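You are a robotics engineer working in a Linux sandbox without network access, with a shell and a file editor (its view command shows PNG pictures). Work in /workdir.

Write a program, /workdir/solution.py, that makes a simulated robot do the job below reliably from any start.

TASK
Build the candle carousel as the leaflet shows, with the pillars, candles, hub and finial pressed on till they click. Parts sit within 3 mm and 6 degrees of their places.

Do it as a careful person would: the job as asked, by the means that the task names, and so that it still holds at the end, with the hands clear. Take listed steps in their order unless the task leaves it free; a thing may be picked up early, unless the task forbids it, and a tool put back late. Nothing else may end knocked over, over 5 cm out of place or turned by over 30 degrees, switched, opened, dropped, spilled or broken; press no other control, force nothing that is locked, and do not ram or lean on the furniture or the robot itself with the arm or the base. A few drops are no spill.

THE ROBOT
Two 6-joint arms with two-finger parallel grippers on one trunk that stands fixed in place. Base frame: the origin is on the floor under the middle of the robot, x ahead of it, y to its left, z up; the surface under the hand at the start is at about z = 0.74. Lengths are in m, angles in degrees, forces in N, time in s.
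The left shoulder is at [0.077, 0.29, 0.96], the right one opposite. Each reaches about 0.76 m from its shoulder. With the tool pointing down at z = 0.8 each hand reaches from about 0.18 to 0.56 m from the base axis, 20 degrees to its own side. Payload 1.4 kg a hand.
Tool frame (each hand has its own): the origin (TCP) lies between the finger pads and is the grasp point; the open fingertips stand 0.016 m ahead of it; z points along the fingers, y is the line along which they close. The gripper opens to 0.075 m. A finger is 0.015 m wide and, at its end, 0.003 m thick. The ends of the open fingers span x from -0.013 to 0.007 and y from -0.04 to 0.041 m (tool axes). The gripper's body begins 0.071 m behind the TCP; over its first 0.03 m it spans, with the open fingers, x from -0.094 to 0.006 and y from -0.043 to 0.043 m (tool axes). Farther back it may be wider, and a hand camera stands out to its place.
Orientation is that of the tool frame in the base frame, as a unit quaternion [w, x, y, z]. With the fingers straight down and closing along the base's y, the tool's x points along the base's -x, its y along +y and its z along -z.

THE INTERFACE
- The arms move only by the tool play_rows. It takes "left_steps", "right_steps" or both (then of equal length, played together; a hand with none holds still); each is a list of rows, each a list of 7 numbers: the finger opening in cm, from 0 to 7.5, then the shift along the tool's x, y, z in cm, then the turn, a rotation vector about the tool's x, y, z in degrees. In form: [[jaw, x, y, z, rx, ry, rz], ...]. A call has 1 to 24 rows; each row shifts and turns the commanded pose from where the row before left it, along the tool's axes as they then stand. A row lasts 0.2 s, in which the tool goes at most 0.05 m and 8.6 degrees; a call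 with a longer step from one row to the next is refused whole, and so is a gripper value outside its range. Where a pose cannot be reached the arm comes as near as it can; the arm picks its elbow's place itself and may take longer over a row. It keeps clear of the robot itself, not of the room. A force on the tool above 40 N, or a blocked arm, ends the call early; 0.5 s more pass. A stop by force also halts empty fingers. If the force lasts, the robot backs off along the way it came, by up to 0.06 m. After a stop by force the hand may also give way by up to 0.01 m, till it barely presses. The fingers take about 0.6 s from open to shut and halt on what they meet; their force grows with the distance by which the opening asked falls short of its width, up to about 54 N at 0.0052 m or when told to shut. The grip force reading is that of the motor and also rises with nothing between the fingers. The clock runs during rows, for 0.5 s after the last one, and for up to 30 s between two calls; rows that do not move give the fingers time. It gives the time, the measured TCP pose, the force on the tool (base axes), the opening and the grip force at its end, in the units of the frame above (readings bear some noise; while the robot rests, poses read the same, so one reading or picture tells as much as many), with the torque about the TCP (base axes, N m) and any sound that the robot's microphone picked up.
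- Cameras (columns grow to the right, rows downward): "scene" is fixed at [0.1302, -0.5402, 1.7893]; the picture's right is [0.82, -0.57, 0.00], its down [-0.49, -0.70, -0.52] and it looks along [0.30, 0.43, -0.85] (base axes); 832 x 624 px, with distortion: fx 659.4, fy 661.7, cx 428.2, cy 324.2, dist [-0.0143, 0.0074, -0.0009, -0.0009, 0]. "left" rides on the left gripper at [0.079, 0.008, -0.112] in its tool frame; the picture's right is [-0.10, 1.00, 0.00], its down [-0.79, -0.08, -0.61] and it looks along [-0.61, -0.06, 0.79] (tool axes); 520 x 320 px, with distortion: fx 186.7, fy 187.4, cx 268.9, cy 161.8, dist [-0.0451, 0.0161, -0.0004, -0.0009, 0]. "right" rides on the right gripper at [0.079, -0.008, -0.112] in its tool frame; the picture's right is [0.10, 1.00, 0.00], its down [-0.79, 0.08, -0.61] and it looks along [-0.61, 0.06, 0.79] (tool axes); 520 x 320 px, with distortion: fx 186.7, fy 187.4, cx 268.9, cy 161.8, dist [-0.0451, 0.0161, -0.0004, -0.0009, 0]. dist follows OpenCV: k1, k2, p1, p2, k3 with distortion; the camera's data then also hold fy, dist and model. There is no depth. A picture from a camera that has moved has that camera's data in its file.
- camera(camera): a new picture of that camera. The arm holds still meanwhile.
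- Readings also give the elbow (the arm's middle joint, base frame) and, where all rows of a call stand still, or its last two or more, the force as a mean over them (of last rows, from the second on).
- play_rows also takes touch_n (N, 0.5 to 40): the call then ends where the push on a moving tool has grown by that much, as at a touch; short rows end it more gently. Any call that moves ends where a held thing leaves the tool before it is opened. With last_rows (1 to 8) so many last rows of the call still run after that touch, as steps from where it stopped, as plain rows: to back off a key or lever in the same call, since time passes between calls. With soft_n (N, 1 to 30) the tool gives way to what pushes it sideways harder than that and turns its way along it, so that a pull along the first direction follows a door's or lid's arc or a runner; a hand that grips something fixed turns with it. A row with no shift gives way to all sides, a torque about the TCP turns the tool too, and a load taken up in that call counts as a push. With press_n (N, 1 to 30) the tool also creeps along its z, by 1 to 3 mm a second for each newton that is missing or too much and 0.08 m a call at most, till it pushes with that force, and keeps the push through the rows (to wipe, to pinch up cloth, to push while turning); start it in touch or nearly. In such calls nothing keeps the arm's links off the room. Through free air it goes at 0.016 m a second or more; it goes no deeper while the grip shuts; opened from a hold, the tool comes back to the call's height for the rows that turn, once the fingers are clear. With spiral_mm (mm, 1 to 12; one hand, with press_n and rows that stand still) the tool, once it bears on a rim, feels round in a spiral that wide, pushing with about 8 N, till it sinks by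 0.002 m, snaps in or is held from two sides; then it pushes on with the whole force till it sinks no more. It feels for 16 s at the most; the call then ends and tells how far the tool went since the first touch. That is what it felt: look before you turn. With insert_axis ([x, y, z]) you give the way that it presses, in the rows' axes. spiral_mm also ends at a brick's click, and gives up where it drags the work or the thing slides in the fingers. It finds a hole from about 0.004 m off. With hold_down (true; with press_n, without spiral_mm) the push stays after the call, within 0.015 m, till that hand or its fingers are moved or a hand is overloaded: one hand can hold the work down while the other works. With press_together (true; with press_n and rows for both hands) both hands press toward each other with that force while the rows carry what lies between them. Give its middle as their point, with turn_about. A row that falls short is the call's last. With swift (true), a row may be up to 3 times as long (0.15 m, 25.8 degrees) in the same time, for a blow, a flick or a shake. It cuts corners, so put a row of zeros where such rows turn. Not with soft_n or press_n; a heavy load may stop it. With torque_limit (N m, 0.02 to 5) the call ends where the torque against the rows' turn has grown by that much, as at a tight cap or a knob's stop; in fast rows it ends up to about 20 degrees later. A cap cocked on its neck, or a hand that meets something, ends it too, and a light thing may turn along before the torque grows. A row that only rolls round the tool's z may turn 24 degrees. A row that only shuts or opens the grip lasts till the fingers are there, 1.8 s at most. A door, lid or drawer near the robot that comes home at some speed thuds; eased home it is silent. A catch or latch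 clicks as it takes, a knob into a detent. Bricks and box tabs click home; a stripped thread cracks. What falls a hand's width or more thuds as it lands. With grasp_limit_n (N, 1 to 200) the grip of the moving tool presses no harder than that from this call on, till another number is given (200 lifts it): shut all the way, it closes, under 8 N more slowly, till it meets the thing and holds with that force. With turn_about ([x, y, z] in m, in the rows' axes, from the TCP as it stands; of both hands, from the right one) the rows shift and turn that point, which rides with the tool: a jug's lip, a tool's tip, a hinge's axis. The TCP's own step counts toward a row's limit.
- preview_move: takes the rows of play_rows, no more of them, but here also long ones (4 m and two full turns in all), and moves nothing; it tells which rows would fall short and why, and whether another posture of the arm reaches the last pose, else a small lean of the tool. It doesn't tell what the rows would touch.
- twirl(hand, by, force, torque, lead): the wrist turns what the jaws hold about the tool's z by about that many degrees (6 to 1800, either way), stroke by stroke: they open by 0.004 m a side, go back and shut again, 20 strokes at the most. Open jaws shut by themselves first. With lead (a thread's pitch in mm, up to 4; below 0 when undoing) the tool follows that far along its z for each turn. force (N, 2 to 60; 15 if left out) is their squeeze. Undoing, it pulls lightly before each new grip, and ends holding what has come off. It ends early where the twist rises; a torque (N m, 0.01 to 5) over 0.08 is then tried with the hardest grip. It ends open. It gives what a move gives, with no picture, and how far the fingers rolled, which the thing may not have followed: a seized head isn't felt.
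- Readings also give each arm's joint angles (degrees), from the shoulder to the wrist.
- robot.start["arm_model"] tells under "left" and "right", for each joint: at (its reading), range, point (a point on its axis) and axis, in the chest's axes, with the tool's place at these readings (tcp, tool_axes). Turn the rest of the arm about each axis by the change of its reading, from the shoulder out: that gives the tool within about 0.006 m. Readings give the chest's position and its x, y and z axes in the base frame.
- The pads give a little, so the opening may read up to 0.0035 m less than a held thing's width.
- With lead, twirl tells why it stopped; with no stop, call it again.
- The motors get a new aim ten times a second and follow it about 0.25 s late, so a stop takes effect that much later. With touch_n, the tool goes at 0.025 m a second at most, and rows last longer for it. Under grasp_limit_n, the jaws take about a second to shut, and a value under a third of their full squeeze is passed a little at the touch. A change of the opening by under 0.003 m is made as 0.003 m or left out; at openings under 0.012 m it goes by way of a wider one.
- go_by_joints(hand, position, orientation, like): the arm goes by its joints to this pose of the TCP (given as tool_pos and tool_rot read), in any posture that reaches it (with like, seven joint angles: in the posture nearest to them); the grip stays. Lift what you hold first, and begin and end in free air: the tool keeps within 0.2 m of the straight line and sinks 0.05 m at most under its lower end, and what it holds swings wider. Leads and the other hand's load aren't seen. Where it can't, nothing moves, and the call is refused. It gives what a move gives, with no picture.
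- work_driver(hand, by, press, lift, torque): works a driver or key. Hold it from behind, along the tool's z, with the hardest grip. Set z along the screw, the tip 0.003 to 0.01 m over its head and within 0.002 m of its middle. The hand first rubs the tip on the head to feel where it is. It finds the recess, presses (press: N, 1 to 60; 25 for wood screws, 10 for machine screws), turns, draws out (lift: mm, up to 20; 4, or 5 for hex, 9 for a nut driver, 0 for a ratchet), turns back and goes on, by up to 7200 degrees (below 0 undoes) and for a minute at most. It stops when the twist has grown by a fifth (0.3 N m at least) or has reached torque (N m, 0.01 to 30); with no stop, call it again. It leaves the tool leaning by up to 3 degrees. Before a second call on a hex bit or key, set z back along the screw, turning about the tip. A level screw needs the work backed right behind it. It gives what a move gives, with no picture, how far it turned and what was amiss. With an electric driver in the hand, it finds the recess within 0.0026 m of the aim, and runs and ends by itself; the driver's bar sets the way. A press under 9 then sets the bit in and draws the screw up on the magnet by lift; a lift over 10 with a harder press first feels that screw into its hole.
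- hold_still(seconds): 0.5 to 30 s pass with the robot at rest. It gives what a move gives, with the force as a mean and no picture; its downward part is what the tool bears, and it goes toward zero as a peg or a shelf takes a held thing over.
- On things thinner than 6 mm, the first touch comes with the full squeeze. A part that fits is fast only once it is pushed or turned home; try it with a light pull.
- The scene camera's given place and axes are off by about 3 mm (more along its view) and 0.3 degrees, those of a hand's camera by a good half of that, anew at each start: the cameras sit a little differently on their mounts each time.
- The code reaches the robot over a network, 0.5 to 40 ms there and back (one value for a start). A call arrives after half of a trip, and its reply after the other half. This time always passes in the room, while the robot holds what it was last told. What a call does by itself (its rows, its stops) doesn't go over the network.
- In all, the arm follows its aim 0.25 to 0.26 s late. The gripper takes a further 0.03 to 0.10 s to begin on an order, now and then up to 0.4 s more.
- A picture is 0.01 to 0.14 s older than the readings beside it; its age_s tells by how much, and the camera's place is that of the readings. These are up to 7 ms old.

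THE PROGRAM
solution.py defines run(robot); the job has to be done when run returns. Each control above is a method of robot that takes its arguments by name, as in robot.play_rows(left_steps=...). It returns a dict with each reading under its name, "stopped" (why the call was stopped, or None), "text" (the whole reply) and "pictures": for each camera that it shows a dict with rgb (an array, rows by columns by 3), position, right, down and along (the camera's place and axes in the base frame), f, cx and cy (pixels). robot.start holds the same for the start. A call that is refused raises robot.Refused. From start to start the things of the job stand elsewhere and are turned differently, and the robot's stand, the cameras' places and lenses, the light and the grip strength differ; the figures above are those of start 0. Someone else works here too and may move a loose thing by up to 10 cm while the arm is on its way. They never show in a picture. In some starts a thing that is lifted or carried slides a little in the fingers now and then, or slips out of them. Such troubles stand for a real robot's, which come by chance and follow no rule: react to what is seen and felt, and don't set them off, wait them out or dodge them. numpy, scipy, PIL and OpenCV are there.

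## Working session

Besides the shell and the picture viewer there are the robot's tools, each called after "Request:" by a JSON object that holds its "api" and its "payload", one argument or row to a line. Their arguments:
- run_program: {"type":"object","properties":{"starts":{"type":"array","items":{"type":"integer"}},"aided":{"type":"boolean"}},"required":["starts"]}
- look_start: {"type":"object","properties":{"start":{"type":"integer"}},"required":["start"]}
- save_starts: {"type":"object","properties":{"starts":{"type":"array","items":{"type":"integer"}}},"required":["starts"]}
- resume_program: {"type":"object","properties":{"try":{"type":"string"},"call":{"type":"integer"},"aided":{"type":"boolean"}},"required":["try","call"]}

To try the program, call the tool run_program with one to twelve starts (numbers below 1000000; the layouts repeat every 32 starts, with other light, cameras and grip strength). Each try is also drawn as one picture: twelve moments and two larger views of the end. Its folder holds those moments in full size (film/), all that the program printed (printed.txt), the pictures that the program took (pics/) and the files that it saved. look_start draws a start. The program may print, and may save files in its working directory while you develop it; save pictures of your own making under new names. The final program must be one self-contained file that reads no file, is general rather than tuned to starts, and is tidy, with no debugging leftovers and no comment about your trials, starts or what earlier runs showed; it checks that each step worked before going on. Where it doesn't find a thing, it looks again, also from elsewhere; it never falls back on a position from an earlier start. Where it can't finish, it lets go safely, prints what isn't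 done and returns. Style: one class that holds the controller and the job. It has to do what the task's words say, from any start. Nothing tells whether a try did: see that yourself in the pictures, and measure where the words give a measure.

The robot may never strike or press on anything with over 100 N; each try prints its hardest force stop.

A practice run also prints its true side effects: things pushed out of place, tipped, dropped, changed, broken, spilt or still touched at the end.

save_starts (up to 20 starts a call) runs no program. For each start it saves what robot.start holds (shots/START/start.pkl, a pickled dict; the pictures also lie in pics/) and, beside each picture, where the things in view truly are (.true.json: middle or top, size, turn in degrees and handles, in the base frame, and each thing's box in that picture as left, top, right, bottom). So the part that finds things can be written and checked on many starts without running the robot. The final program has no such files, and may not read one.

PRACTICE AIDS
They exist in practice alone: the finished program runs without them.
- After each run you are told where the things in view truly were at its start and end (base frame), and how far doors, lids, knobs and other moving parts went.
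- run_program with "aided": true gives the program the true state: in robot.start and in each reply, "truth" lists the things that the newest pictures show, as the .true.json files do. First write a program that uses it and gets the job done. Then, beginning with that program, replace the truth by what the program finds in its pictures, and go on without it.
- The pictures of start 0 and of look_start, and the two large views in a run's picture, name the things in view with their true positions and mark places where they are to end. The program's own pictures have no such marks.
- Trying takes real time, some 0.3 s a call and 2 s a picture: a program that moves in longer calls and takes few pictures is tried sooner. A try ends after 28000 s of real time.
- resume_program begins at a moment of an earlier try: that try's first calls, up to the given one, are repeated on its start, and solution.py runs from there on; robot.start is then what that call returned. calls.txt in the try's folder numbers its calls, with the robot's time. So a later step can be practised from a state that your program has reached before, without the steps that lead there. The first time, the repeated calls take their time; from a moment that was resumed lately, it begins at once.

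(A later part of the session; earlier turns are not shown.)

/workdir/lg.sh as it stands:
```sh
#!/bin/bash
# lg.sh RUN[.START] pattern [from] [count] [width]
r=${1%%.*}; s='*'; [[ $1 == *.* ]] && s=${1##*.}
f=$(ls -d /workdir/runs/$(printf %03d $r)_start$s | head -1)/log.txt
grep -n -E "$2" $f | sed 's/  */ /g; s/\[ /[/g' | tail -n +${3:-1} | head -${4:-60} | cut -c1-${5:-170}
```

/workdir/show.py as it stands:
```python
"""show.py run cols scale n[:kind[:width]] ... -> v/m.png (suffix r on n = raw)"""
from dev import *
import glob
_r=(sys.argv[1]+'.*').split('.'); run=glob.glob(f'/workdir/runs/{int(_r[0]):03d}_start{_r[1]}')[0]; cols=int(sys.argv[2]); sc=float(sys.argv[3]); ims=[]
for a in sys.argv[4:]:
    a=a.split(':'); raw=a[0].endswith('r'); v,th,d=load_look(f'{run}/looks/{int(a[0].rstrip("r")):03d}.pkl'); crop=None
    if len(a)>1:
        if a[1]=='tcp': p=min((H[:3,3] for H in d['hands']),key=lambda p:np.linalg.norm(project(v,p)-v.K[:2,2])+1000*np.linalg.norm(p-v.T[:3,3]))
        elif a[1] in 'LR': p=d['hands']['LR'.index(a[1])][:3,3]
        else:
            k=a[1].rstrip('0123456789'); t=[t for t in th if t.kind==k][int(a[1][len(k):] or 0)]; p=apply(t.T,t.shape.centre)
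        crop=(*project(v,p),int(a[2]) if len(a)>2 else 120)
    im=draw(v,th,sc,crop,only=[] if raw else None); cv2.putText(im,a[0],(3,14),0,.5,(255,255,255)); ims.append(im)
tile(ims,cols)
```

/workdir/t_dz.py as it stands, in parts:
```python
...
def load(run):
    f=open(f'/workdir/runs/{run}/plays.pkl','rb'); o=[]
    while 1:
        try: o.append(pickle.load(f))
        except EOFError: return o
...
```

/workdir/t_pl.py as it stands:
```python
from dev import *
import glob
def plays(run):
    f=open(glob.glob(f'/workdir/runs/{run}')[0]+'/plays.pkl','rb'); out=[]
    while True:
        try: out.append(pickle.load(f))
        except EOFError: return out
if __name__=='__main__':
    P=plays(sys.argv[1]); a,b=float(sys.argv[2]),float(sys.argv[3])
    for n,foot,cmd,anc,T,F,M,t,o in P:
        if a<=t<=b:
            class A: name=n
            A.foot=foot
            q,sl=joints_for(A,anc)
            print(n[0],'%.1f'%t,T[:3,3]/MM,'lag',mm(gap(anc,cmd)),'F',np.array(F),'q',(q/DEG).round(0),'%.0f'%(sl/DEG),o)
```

```bash
cd /workdir; python3 - <<'EOF'
import glob,collections,re
H=collections.defaultdict(list)
for d in sorted(glob.glob('runs/043_start*')):
    if d.endswith(('12','14')): continue
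    k=None
    for l in open(d+'/log.txt'):
        w=l.split()
        if len(w)>2 and w[1]=='MOVE': k=w[2]
        if len(w)>2 and w[1]=='down': H[k].append(int(w[2])-len(w[3:]))
for k,v in H.items(): print(k,sorted(v))
EOF
grep -h "SIDE" runs/043_start*/log.txt | wc -l; grep -h "SIDE" runs/043_start*/log.txt | head -20;  for s in 7 9 11 13 15 16; do echo == $s; ./lg.sh 43.$s 'TROUBLE|HELD UP|kept|GONE|SLID \[|thud' 1 24 200; done
```

```text
turntable [2, 3, 3, 3, 3, 5, 10]
tree [1, 2, 2, 2, 2, 3, 3, 3, 3, 4, 4, 4, 4, 4, 5, 5, 5, 5, 5, 5, 6, 6, 6, 6, 7, 7, 7, 8, 8, 10, 12, 12, 15, 15, 15, 15, 17, 17, 20, 20, 21]
pillar [2, 3, 3, 3, 3, 3, 4, 4, 4, 4, 4, 4, 5, 5, 5, 5, 5, 5, 6, 6, 6, 6, 6, 6]
candle [2, 2, 3, 3, 4, 4, 4, 4, 4, 4, 4, 4, 4, 5, 5, 5, 6, 6, 7, 9]
yoke [4, 4, 4, 4, 5, 5, 5, 5, 5, 6, 6, 8]
hub [4, 5, 5, 6, 7, 8]
vane [2, 2, 3, 3, 3, 3, 3, 4, 4, 4, 4, 4, 4, 4, 4, 4, 4, 4, 4, 4, 4, 4, 4, 4, 4, 4, 4, 4, 4, 4, 5, 5, 5, 5, 5, 5, 5, 5, 5, 5, 5, 5, 5, 5, 6, 6, 6, 6, 6, 6, 6, 6, 6, 6, 6, 6, 6, 6, 6, 7, 7, 7, 7, 7, 8, 8, 8, 8]
finial [2, 3, 5]
5
[748]    SIDE [ 0.1 -0.3 -1. ]
[643]    SIDE [-0.7  0.7 -0.8]
[1129]    SIDE [-0.7 -1.  -0.2]
[1392]    SIDE [-0.3 -0.7 -1. ]
[923]    SIDE [ 0.1 -0.2 -0.1]
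== 7
209:[276] GONE? tree 0.03/34 -0.00 [461.3 73.1 769.1]
210:[276] GONE? tree 0.00/33 -0.00 [520.3 73. 769. ]
224:[300] GONE? tree 0.02/30 -0.00 [519.9 73.4 769. ]
412:[606] GONE? pillar 0.00/36 0.00 [456.4 -9.4 747.2]
413:[606] GONE? yoke 0.18/110 0.04 [490.9 55.2 888. ]
462:[693] kept [3.2 -1. -4.6] [-10.6, 0.2, 9.2]
463:[694] TROUBLE something keeps the jaws from the vane
479:[713] GONE? pillar 0.00/29 0.00 [456.3 -9. 747.1]
492:[729] GONE? pillar 0.00/29 0.00 [456.6 -9. 747.1]
563:[882] GONE? pillar 0.03/35 0.00 [456.8 -9.2 747.1]
576:[898] GONE? pillar 0.00/35 0.00 [456.7 -9.3 747.2]
600:[941] GONE? pillar 0.19/35 0.00 [456.7 -9.3 747.1]
606:[957] GONE? pillar 0.05/33 0.00 [456.7 -9.4 747. ]
619:[967] GONE? pillar 0.06/33 0.00 [456.7 -9.6 747. ]
628:[987] GONE? pillar 0.09/36 0.00 [456.7 -9.2 747. ]
656:[1054] GONE? pillar 0.03/33 0.00 [456.8 -9.3 746.9]
669:[1070] GONE? pillar 0.00/32 0.00 [457.1 -9.2 746.9]
== 9
177:[278] TROUBLE the place for the tree has moved
689:[1116] TROUBLE the hands cannot get at the vane
695:[1116] TROUBLE the hands cannot get at the vane
701:[1116] TROUBLE the hands cannot get at the vane
707:[1116] TROUBLE the hands cannot get at the vane
713:[1116] TROUBLE the hands cannot get at the vane
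719:[1116] TROUBLE the hands cannot get at the vane
725:[1116] TROUBLE the hands cannot get at the vane
731:[1116] TROUBLE the hands cannot get at the vane
737:[1116] TROUBLE the hands cannot get at the vane
743:[1116] TROUBLE the hands cannot get at the vane
749:[1116] TROUBLE the hands cannot get at the vane
== 11
540:[795] HELD UP stopped in row 1 (left hand): the force on the tool passed its limit at 40 N (the readings are from after the stop); the commanded pose is now the measured one stops so far: 1, the h
541:[795] TROUBLE the left arm was held up
588:[864] TROUBLE the vane is not between the jaws
629:[907] HELD UP None left hand out of reach, approached as far as the arm can: row 18 (row 18: the arm would meet the robot's body; short by 0.004 m and 2.0 degrees) [205.1 307.4 836. ] [-0.2, -0.7,
630:[907] TROUBLE the left arm was held up
642:[927] TROUBLE the vane is not between the jaws
658:[935] HELD UP None left hand out of reach, approached as far as the arm can: row 14 (row 14: the arm would meet the robot's body; short by 0.004 m and 0.0 degrees) [206.6 321.7 844.7] [0.8, -0.4, 
659:[935] TROUBLE the left arm was held up
671:[955] TROUBLE the vane is not between the jaws
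700:[1007] HELD UP None left hand out of reach, approached as far as the arm can: row 17 (row 17: the arm would meet the robot's body; short by 0.01 m and 2.0 degrees) [207.2 327.5 804.7] [0.5, 1.3, 0
701:[1007] TROUBLE the left arm was held up
762:[1110] HELD UP stopped in row 1 (left hand): the force on the tool passed its limit at 40 N (the readings are from after the stop); the commanded pose is now the measured one stops so far: 2, the 
763:[1110] TROUBLE the left arm was held up
775:[1117] HELD UP stopped in row 1 (left hand): the force on the tool passed its limit at 40 N (the readings are from after the stop); the commanded pose is now the measured one stops so far: 3, the 
776:[1117] TROUBLE the left arm was held up
== 13
64:[87] SLID [10.9 -0.3 -12.5] [-0.3 15.1 -2.5]
409:[643] GONE? pillar 0.16/35 0.11 [388.9 115.7 747.9]
426:[667] GONE? yoke 0.15/34 -0.01 [426.1 52.2 889.3]
433:[674] HELD UP None right hand out of reach, approached as far as the arm can: row 4 (row 4: the arm would meet the robot's body; short by 0.005 m and 0.0 degrees) [231.5 136.6 774.7] [-0.5, -2.5, 
434:[674] TROUBLE the right arm was held up
649:[1120] TROUBLE the vane would not go in
702:[1201] GONE? vane 0.12/40 0.04 [408.2 44.1 961.3]
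709:[1214] GONE? vane 0.01/28 0.05 [408.4 44.2 961.3]
725:[1228] GONE? vane 0.00/28 0.02 [408.2 44.3 961.4]
== 15
175:[228] TROUBLE the place for the tree has moved
322:[472] GONE? tree 0.02/40 -0.00 [453. -71.7 769.4]
423:[618] GONE? tree 0.00/42 0.00 [453.2 -71.4 769.5]
424:[618] GONE? pillar 0.19/33 0.01 [396.7 -43.2 747.5]
438:[640] GONE? pillar 0.06/34 0.00 [396.7 -43.2 747.5]
498:[736] HELD UP stopped in row 1 (left hand): the force on the tool passed its limit at 40 N (the readings are from after the stop); the commanded pose is now the measured one stops so far: 1, the h
499:[736] TROUBLE the left arm was held up
535:[786] play l 16 at [468.1 355.2 793.7] w 23.7 heard: thud
577:[843] play l 1 at [423.5 -26.3 977.5] w 22.8 heard: thud
578:[844] play l 4 at [401.7 -15.9 1005.7] w 22.8 heard: thud
617:[884] TROUBLE the vane lies otherwise than expected
665:[964] TROUBLE the vane lies otherwise than expected
715:[1029] GONE? yoke 0.19/48 0.03 [469.4 -42.4 888. ]
730:[1040] HELD UP None left hand out of reach, approached as far as the arm can: row 21 (row 21: the arm would meet the robot's body; short by 0.007 m and 1.0 degrees) [198.6 351.4 848.6] [1.7, 0.8, 
731:[1040] TROUBLE the left arm was held up
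738:[1040] HELD UP None left hand out of reach, approached as far as the arm can: row 1 (row 1: the arm would meet the robot's body; short by 0.006 m and 0.0 degrees) [185.2 397.4 821.4] [0.7, 0.7, 0.
739:[1040] TROUBLE the left arm was held up
812:[1212] TROUBLE the vane is not between the jaws
== 16
254:[496] TROUBLE the place for the tree has moved
380:[709] GONE? tree 0.12/35 0.01 [515.7 25.1 769.3]
494:[916] SLID [0. 0.1 0.5] [5.8 -0.2 4.7]
495:[916] HELD UP stopped in row 6 (right hand): the held thing left the tool; the commanded pose is now the measured one stopped in row 6 (right hand): the held thing left the tool; the commanded pos
496:[916] TROUBLE the yoke slipped out
558:[1013] HELD UP stopped in row 5 (left hand): the force on the tool passed its limit at 40 N (the readings are from after the stop); the commanded pose is now the measured one stops so far: 1, the 
559:[1013] TROUBLE the left arm was held up
610:[1082] GONE? tree 0.00/29 0.00 [516.1 25.8 769.6]
721:[1287] TROUBLE the vane lies otherwise than expected
747:[1320] SLID [10. 0.5 3.7] [0.6 9.6 -0.6]
764:[1342] TROUBLE the hands cannot get at the vane
771:[1342] TROUBLE the hands cannot get at the vane
778:[1342] TROUBLE the hands cannot get at the vane
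785:[1342] TROUBLE the hands cannot get at the vane
792:[1342] TROUBLE the hands cannot get at the vane
799:[1342] TROUBLE the hands cannot get at the vane
806:[1342] TROUBLE the hands cannot get at the vane
813:[1342] TROUBLE the hands cannot get at the vane
820:[1342] TROUBLE the hands cannot get at the vane
```

```bash
cd /workdir; p(){ sed -n "$2" runs/043_start$1/log.txt | grep -v "DOUBT" | sed 's/  */ /g; s/\[ /[/g' | cut -c1-${3:-200}; }; p 11 '532,541p' 420; python3 t_pl.py 043_start11 785 800 | sed 's/  */ /g'| cut -c1-150; p 11 '752,776p' 150; p 15 '490,499p' 150;  python3 t_pl.py 043_start15 728 740 | sed 's/  */ /g'| cut -c1-150; p 16 '550,559p' 150; python3 t_pl.py 043_start16 1005 1016 | sed 's/  */ /g'| cut -c1-150; grep -h "HELD UP stopped in row . (left" runs/043_start{11,15,16}/log.txt | sed 's/.*measured one//'
```

```text
[784] CHECKPOINT c571 call 571 real 915 robot 435
[784] STEP vane
[784] LOOK 152 scene moved [0. -0. 0. 0. 0. -0.] 0.73s 
[784] MOVE vane left cost 4.2 from [184.6 571.3 747.7] to hub [454.1 5.3 960.4] grip [21. 0. 5.4] [-0.5 0.2 -0.8] askew
[791] LOOK 153 left moved [-0.4 -0.5 1.5 0.1 0.2 -0.1] 0.47s 
[791] confirm vane 0.77/160 True [-0. 0.1 -0.3] [0.1 -0.3 0.1]
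[793] LOOK 154 left moved [0.3 -0.3 0.5 -0. -0. -0.1] 0.74s 
[793] near 0.69/169
[795] HELD UP stopped in row 1 (left hand): the force on the tool passed its limit at 40 N (the readings are from after the stop); the commanded pose is now the measured one stops so far: 1, the hardest at 40 N | stopped in row 1 (left hand): the force on the tool passed its limit at 40 N (the readings are from after the stop); the commanded pose is now the measured one [198.5 546.4 758.4] [1.5, -0.2, -0.1]
[795] TROUBLE the left arm was held up
l 790.7 [220.2 525.3 789.8] lag [-4.2 1.7 0.4 0.3 0.6 0.3] F [0.4 0.6 1.4] q [-41. 22. 128. 32. 127. 64.] 47 False
l 792.6 [202. 544.3 759.6] lag [-2.6 0.8 -1.4 -0.1 0.2 0.2] F [ 1.4 -1.6 3.4] q [-47. 27. 131. 20. 127. 57.] 44 False
l 793.6 [202.1 544.4 760.2] lag [-5.5 1.4 -2.7 0. 0.2 0.9] F [ 3.7 -2.1 4.6] q [-47. 27. 131. 20. 127. 57.] 44 False
l 794.3 [201.9 544.7 760. ] lag [-8.2 1.7 -3.8 0.4 0.5 1.3] F [ 5.3 -2.5 6. ] q [-47. 27. 131. 19. 126. 56.] 44 False
l 795.0 [201.5 544.7 759.9] lag [-10.5 2. -4.9 0.4 1. 1.7] F [ 6.1 -3.5 7.8] q [-47. 27. 131. 19. 126. 56.] 44 False
l 799.1 [213.8 525.7 787.4] lag [ 1.2 0.8 2.4 0.4 -0. 0.1] F [-1.7 -0.1 -2.3] q [-42. 22. 129. 30. 127. 63.] 46 False
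[1095] CHECKPOINT c754 call 754 real 1305 robot 591
[1095] STEP vane
[1095] LOOK 220 scene moved [-0. -0. -0. 0. -0. 0.] 1.10s 
[1095] MOVE vane left cost 4.1 from [417.7 529.2 752.5] to hub [473. -26.4 960.3] grip [34. 0. 5.4] [0.6 0.2 -0.7] askew
[1104] LOOK 221 left moved [0.1 0.1 0.1 0. -0. -0.1] 0.22s 
[1104] SIGHT vane 0.94 was 0.78 [418.1 528.4 752.9] False [0.2 -0.8 0.7]
[1104] confirm vane 0.78/90 True [0.1 0. -0.2] [0.2 0.2 0.2]
[1106] LOOK 222 left moved [0. -0.1 -0.2 -0. -0. -0. ] 0.26s 
[1106] near 0.69/76
[1110] HELD UP stopped in row 1 (left hand): the force on the tool passed its limit at 40 N (the readings are from after the stop); the commanded pose
[1110] TROUBLE the left arm was held up

[1110] CHECKPOINT c766 call 766 real 1319 robot 602
[1110] STEP vane
[1110] LOOK 223 scene moved [0. -0. 0. 0. 0. -0.] 1.34s yoke 0.50/87 hub 0.48/55
[1110] MOVE vane left cost 2.2 from [417.9 529.2 752.3] to hub [473.1 -26.6 960.3] grip [21. 0. 5.4] [0.6 0.2 -0.7] askew
[1114] LOOK 224 left moved [-1. -0.3 -0.3 -0.1 0.1 0.1] 0.17s vane 0.51/84
[1114] SIGHT vane 0.89 was 0.51 [418.1 527.4 752.7] False [0.1 -1.8 0.4]
[1114] confirm vane 0.51/84 True [0.2 -1.6 0.5] [-0. -0.2 -3.1]
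[1116] LOOK 225 left moved [0.6 -0. -0. 0. -0. 0. ] 0.34s 
[1116] near 0.66/73
[1117] HELD UP stopped in row 1 (left hand): the force on the tool passed its limit at 40 N (the readings are from after the stop); the commanded pose
[1117] TROUBLE the left arm was held up
[719] STEP vane
[719] LOOK 135 scene moved [0. -0. 0. 0. 0. -0.] 1.88s yoke 0.35/97 cand 0.52/20 bloc 0.50/35
[719] MOVE vane left cost 2.9 from [402.1 427.3 751.5] to hub [452.2 -35.7 959.9] grip [21. 0. 5.4] [-0.6 0.2 -0.7] askew
[730] LOOK 136 left moved [0.4 -1.1 -0.1 -0.4 -0.1 0.1] 1.20s 
[730] confirm vane 0.85/157 True [-0.2 0.2 0.3] [-0.4 -0.4 0. ]
[733] LOOK 137 left moved [0.3 -0.1 -0.4 -0.1 -0. -0. ] 1.39s 
[733] near 0.60/171
[736] HELD UP stopped in row 1 (left hand): the force on the tool passed its limit at 40 N (the readings are from after the stop); the commanded pose 
[736] TROUBLE the left arm was held up
l 730.5 [342.8 443.2 786.2] lag [-1.3 -0.4 -0.8 -0.1 0.1 -0.4] F [0.6 0.5 0.7] q [-38. 13. 158. -28. 57. -59.] 17 False
l 733.2 [373.2 437.4 759.6] lag [-2. -0.3 0. -0.3 0.3 0.5] F [-0.9 0. -4.4] q [-33. 24. 154. -39. 60. -55.] 21 False
l 734.5 [372.7 437.2 758.7] lag [-3.5 -0.3 0.9 -0.2 0.3 0.5] F [ 0.5 0.8 -0.1] q [-33. 25. 154. -39. 60. -55.] 21 False
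l 735.2 [370.6 437.4 758.1] lag [-2.8 -0.5 2.2 -0.2 0.2 0.4] F [ 1.6 -0.2 -1.4] q [-33. 24. 154. -39. 60. -55.] 21 False
l 736.1 [370.5 436.7 760. ] lag [-2. 0. 1.5 -0.2 0.2 0.3] F [ 2.9 2.4 -4.7] q [-33. 24. 155. -38. 60. -54.] 20 False

[1006] CHECKPOINT c821 call 821 real 1150 robot 589
[1006] STEP vane
[1006] LOOK 153 scene moved [0. 0. 0. -0. 0. -0.] 1.33s hub 0.24/37 vane 0.45/31
[1006] MOVE vane left cost 2.7 from [380.8 205. 765.3] to hub [562.2 16.4 960.3] grip [21. 0. 5.4] [0.8 0. -0.6] 
[1013] LOOK 154 left moved [0.3 0.6 -0.6 -0.2 -0.1 0. ] 1.48s 
[1013] confirm vane 0.92/38 True [-0.1 0.1 -0.2] [0. -0.1 -0. ]
[1013] HELD UP stopped in row 5 (left hand): the force on the tool passed its limit at 40 N (the readings are from after the stop); the commanded pose
[1013] TROUBLE the left arm was held up
l 1006.0 [529.5 59. 980.1] lag [-0.4 0.9 4.3 0. -0.3 0. ] F [ 6.7 -2.2 2. ] q [ 24. 31. 69. 41. 68. -24.] 21 False
l 1012.8 [364.1 204.7 802.4] lag [ 0.5 -0.9 -1. 0.1 -0.1 0.3] F [-0.2 0.9 1.8] q [ 31. 4. 158. -27. 116. 32.] 17 False
 [198.5 546.4 758.4] [1.5, -0.2, -0.1]
 [407.1 554.4 767.7] [-0.2, 0.1, 0.7]
 [412.1 540.4 765.4] [0.9, 0.6, -0.3]
 [371.7 437.5 762.4] [0.6, -0.7, 0.4]
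 [384.6 206.6 779.5] [0.4, -1.3, -0.5]
```

```bash
cd /workdir; python3 show.py 43.11 3 3.2 154:tcp:200 222:tcp:200 225:tcp:200; cp v/m.png v/a.png; python3 show.py 43.15 1 3.2 137:tcp:200; cp v/m.png v/b.png; python3 show.py 43.16 2 3.2 154:tcp:200 155:L:200; python3 -c "
import cv2,numpy as np
a,b,c=[cv2.imread('/workdir/v/%s.png'%n) for n in 'abm']
cv2.imwrite('/workdir/v/m.png',np.vstack([a,np.hstack([b,c])]))"
```

```text
(no output)
```

View /workdir/v/m.png

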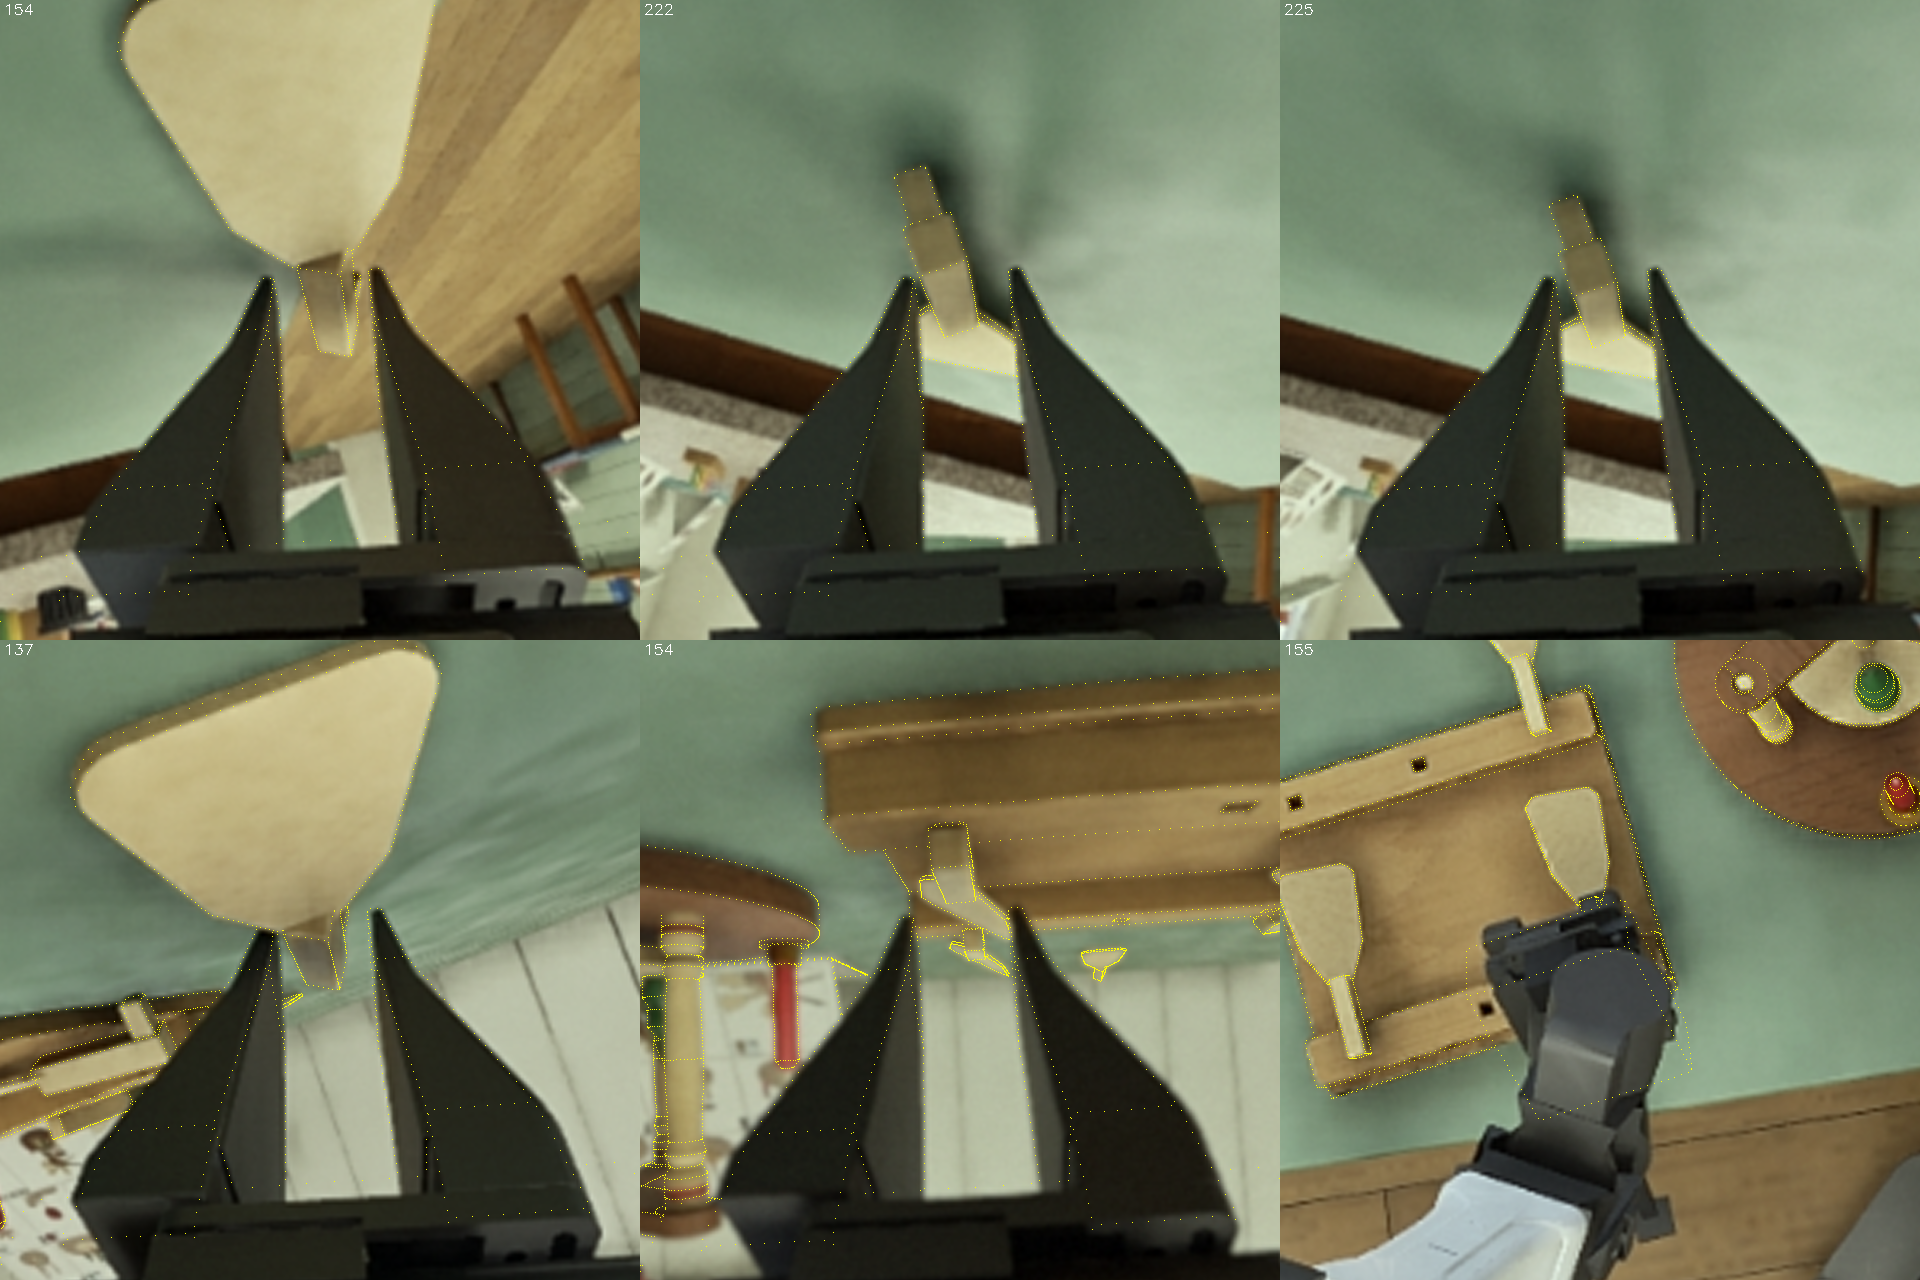

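```bash
cd /workdir; ls -la probe*.pkl; grep -l "probe2\?.pkl" *.py old/* 2>/dev/null; grep -n "preview" *.py | cut -c1-200 | head; python3 - <<'EOF'
import pickle
for f in ('probe.pkl','probe2.pkl'):
    d=pickle.load(open(f,'rb')); print(type(d),len(d)); print(str(d[0] if isinstance(d,list) else list(d.items())[0])[:900])
EOF
p(){ sed -n "$2" runs/043_start$1/log.txt | grep -v "DOUBT" | sed 's/  */ /g; s/\[ /[/g' | cut -c1-${3:-200}; }; p 11 '541,660p' 170 | grep -v "^$\|CHECKP\|LOOK"
```

```text
-rw-r--r-- 1 agent agent 561405 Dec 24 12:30 probe.pkl
-rw-r--r-- 1 agent agent 205258 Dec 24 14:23 probe2.pkl
t3.py
<class 'list'> 1800
(array([[ 0.00594185, -0.99996412,  0.00603805,  0.31379166],
       [-0.70138121, -0.00847134, -0.71273602, -0.16230206],
       [ 0.71276159,  0.        , -0.70140638,  0.85285797],
       [ 0.        ,  0.        ,  0.        ,  1.        ]]), array([ 0.84967659,  0.83941814,  1.55513507,  1.39533294,  2.06587614,
       -0.56016876]), np.float64(0.14055680453151953), 'right hand would fall short: row 1 (row 1: joint 4 at its end (1 is at the shoulder); short by 0.102 m and 65.0 degrees; another posture of the arm reaches the last pose)')
<class 'tuple'> 3
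[795] TROUBLE the left arm was held up
[795] STEP vane
[795] MOVE vane left cost 5.5 from [184.5 571.5 747.4] to hub [454.2 5.1 960.4] grip [21. 0. 5.4] [-0.5 0.2 -0.8] askew
[799] confirm vane 0.79/156 True [-0.1 0. -0. ] [0. -0. 0.2]
[801] near 0.70/167
[807] shut 8.9 9.8 [-2. 1.9 -0.3]
[808] load 0.74/142
[815] load 0.68/133
[815] SIGHT tray 0.77 was 0.59 [368.7 286.6 740. ] False [-0.1 -0. -0. ]
[818] load 0.70/130
[828] down 13 -0.1,0.3,2.6/0.0 0.3,-1.2,1.6/0.0 1.3,-0.5,1.3/0.0 1.5,-0.9,1.0/0.8 1.7,0.1,0.6/1.5 2.0,0.6,0.4/2.3 0.7,-0.2,-0.2/3.1
[830] SIGHT tray 0.78 was 0.60 [368.7 286.6 740. ] False [-0.1 -0. -0. ]
[830] load 0.71/129
[843] down 15 -0.1,0.2,1.7/0.0 1.4,-0.6,0.7/0.0 2.1,-0.6,0.8/0.0 0.9,-1.1,0.8/0.8 2.4,0.6,-0.0/1.5 1.3,-0.4,-0.0/1.5 -1.2,2.2,-9.6/2.3
[843] home [-1.2 1.9 2.4] [0.8 0.5 -0.1] soft 4.5
[845] push 2.5 [-0.6 -0.1 -1.1] 0
[848] RELEASED vane 0.89/170 [0.5 0.1 1.5] tilt 2.4
[848] STEP vane
[848] SIGHT tray 0.70 was 0.55 [368.6 286.4 740. ] False [-0.1 -0.1 0. ]
[848] MOVE vane left cost 12.1 from [177.9 289.8 749.5] to table [393.8 439.5 752.3] grip [21. 0. 5.4] [-0.3 0.5 -0.8] 
[859] SIGHT finial 0.86 was 0.24 [236.5 185.5 747.8] False [28.3 13.3 0.6]
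[859] confirm vane 0.50/77 True [-0.3 0.1 0. ] [-0.1 0.1 -0.2]
[862] near 0.01/78
[864] TROUBLE the vane is not between the jaws
[864] STEP vane
[864] SEARCH vane [177.6 289.9 740. ] left
[868] SEARCH vane [149.4 306.6 740. ] left
[871] SIGHT vane 0.84 new [171.4 293.1 751.4] False 
[871] STEP vane
[871] DRAG vane left [171.1 293. 751.4] [171.1 173. 751.4] [-0.2 -0. -1. ]
[881] confirm vane 0.64/120 True [1.6 0.7 1.4] [-1. 1.5 0.3]
[890] STEP vane
[890] SIGHT tray 0.68 was 0.59 [368.7 286.7 740. ] False [-0.1 0. -0.1]
[890] SEARCH vane [170.8 177.2 740. ] left
[897] SEARCH vane [159.3 171.7 740. ] left
[899] SEARCH vane [229.5 378.8 740. ] left
[903] SEARCH vane [133.7 132.8 740. ] left
[907] SIGHT vane 1.13 new [174.7 280.1 750.9] False 
[907] STEP vane
[907] MOVE vane left cost 11.9 from [174.7 280.2 750.6] to table [393.8 439.5 752.3] grip [21. 0. 5.4] [-0.3 0.5 -0.8] 
[907] HELD UP None left hand out of reach, approached as far as the arm can: row 18 (row 18: the arm would meet the robot's body; short by 0.004 m and 2.0 degrees) [205.1
[907] TROUBLE the left arm was held up
[907] STEP vane
[907] MOVE vane left cost 13.0 from [174.7 280.2 750.6] to table [393.8 439.5 752.3] grip [21. 0. 5.4] [-0.3 0.5 -0.8] 
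[922] confirm vane 0.51/87 True [-0. 0.5 -0.2] [0.1 0.3 -0.1]
[925] near 0.01/78
[927] TROUBLE the vane is not between the jaws
[927] STEP vane
[927] SEARCH vane [174.6 280.8 740. ] left
[932] SEARCH vane [153. 266.7 740. ] left
[935] SIGHT vane 0.93 new [174.1 281. 752.5] False 
[935] STEP vane
[935] MOVE vane left cost 11.4 from [174.1 281. 752.4] to table [393.8 439.5 752.3] grip [21. 0. 5.4] [-0.3 0.5 -0.8] 
[935] HELD UP None left hand out of reach, approached as far as the arm can: row 14 (row 14: the arm would meet the robot's body; short by 0.004 m and 0.0 degrees) [206.6
[935] TROUBLE the left arm was held upTraceback (most recent call last):
  File "<stdin>", line 3, in <module>
AttributeError: 'tuple' object has no attribute 'items'
```

```bash
cd /workdir; ./lg.sh 43.11 'LOOK' 1 400 100 | awk -F'[][]' '$2>=848 && $2<=1020' | cut -c1-100 | head -50; python3 t_pl.py 043_start11 855 866 | sed 's/  */ /g'| cut -c1-150
```

```text
572:[848] LOOK 165 left moved [-0.4 -0.6 -0.1 -0. 0.2 -0.2] 1.30s tree 0.43/18
577:[848] LOOK 166 scene moved [0. 0. -0. -0. 0. -0.] 1.19s hub 0.42/17 tray 0.55/297
581:[859] LOOK 167 left moved [-0.1 1.4 -0.2 -0.1 -0. 0.1] 0.94s vane 0.50/77 fini 0.24/46
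586:[862] LOOK 168 left moved [-0.2 0.4 0. 0. -0. 0. ] 0.59s vane 0.01/78
592:[864] LOOK 169 scene moved [0. -0. 0. 0. 0. 0.] 1.21s cand 0.50/17
594:[868] LOOK 170 left moved [0. 0.4 0.1 0.1 -0.1 0.1] 1.53s 
596:[871] LOOK 171 left moved [-0. 0.1 -0.2 -0.2 -0.3 -0.2] 2.66s 
601:[871] LOOK 172 scene moved [0. -0. 0. 0. 0. 0.] 1.56s cand 0.44/17
604:[881] LOOK 173 left moved [-0.3 0.2 0.2 -0.2 0.1 0. ] 0.58s fing 0.20/60 fing 0.26/58
607:[890] LOOK 174 left moved [0.2 -0.3 -0.2 -0.2 -0.1 -0.1] 0.81s vane 0.05/119 fing 0.19/59 fing 0
612:[890] LOOK 175 scene moved [0. -0. 0. 0. 0. -0.] 1.53s cand 0.38/17 hub 0.54/60
616:[897] LOOK 176 left moved [0.7 0.2 -0.5 -0.2 -0. 0.1] 1.13s 
618:[899] LOOK 177 left moved [0.1 -0.5 -0.2 0.1 0.1 0. ] 0.75s 
620:[903] LOOK 178 left moved [0.5 -0.1 0.2 -0.3 0. -0. ] 1.15s pill 0.44/27
622:[907] LOOK 179 left moved [0.7 0. 0.1 -0.1 0. 0.1] 0.33s 
627:[907] LOOK 180 scene moved [0. -0.1 0. 0. 0. 0. ] 0.83s cand 0.45/17
634:[907] LOOK 181 scene moved [0. -0. 0. 0. 0. 0.] 1.66s cand 0.50/17 hub 0.50/59 vane 0.34/32
637:[922] LOOK 182 left moved [0.1 -0.4 -0.2 -0.1 -0.1 -0.1] 0.21s vane 0.51/87
640:[925] LOOK 183 left moved [-0.4 0.8 0. -0.1 0. 0.1] 0.84s vane 0.01/78
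646:[927] LOOK 184 scene moved [0. -0. 0. 0. 0. 0.] 1.56s cand 0.44/17 hub 0.54/59
648:[932] LOOK 185 left moved [0.4 0.3 0. -0.1 -0.1 0.1] 0.93s tree 0.46/21
650:[935] LOOK 186 left moved [-0.2 0.2 -0.3 0.1 -0.1 -0.2] 1.24s tree 0.48/19
655:[935] LOOK 187 scene moved [0. -0. 0. 0. 0. 0.] 1.07s cand 0.44/17 hub 0.52/59 vane 0.08/21
663:[935] LOOK 188 scene moved [0. -0. 0. 0. 0. 0.] 1.55s cand 0.44/17 hub 0.50/58 vane 0.46/39
666:[951] LOOK 189 left moved [-0.3 -0. 0.1 -0.1 0. -0.1] 0.57s vane 0.52/83
669:[954] LOOK 190 left moved [-0.2 0.6 0.3 0. -0.1 0.2] 0.23s vane 0.05/79
675:[955] LOOK 191 scene moved [0. -0. 0. 0. 0. 0.] 1.23s cand 0.44/17 hub 0.52/58
677:[962] LOOK 192 left moved [0.1 0.2 -0.4 -0. 0. 0.1] 0.86s 
679:[965] LOOK 193 left moved [0.1 -0. 0.2 -0. -0.1 -0.4] 0.89s 
681:[973] LOOK 194 right moved [-0.2 -1.1 -0.2 -0.1 -0.4 -0.1] 0.72s 
683:[981] LOOK 195 left moved [0.2 0.5 -0. -0. -0.2 0.2] 0.40s 
685:[984] LOOK 196 left moved [0.1 -0.3 -0.1 0. 0.1 -0. ] 0.85s 
687:[991] LOOK 197 right moved [-0.8 0.4 -0.1 0.1 0.1 0. ] 0.59s 
689:[999] LOOK 198 left moved [-0.4 0.3 -0.2 -0.1 0. -0.1] 0.66s 
691:[1003] LOOK 199 left moved [0.4 0.3 -0. 0. -0.1 0.1] 0.50s 
693:[1007] LOOK 200 scene moved [0. -0. 0. 0. 0. 0.] 1.58s cand 0.45/17 hub 0.53/59
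698:[1007] LOOK 201 scene moved [0. -0. 0. 0. 0. 0.] 0.89s cand 0.44/17 hub 0.54/58
705:[1007] LOOK 202 scene moved [0. -0. 0. 0. 0. 0.] 2.34s cand 0.49/17 hub 0.51/58 vane 0.43/39
l 858.8 [202.6 328.8 800.3] lag [-1. -1.8 -1.7 -0.2 0.2 0.6] F [1. 1.3 1.7] q [-31. 26. 132. 50. 79. 20.] 38 False
l 861.8 [191.1 312.2 763.7] lag [-1. -0.8 -0.5 -0.1 -0.1 0.4] F [-0.5 0. 1.5] q [-29. 32. 137. 39. 78. 23.] 38 False
l 863.5 [201.7 325.4 798.4] lag [ 0.4 1.1 1. -0. -0. 0.2] F [ 1.9 2.9 -1.8] q [-30. 26. 133. 49. 79. 21.] 39 False
```

```bash
cd /workdir; python3 show.py 43.11 3 1.25 166 167 168 171 173 174 179 182 183
```

```text
(no output)
```

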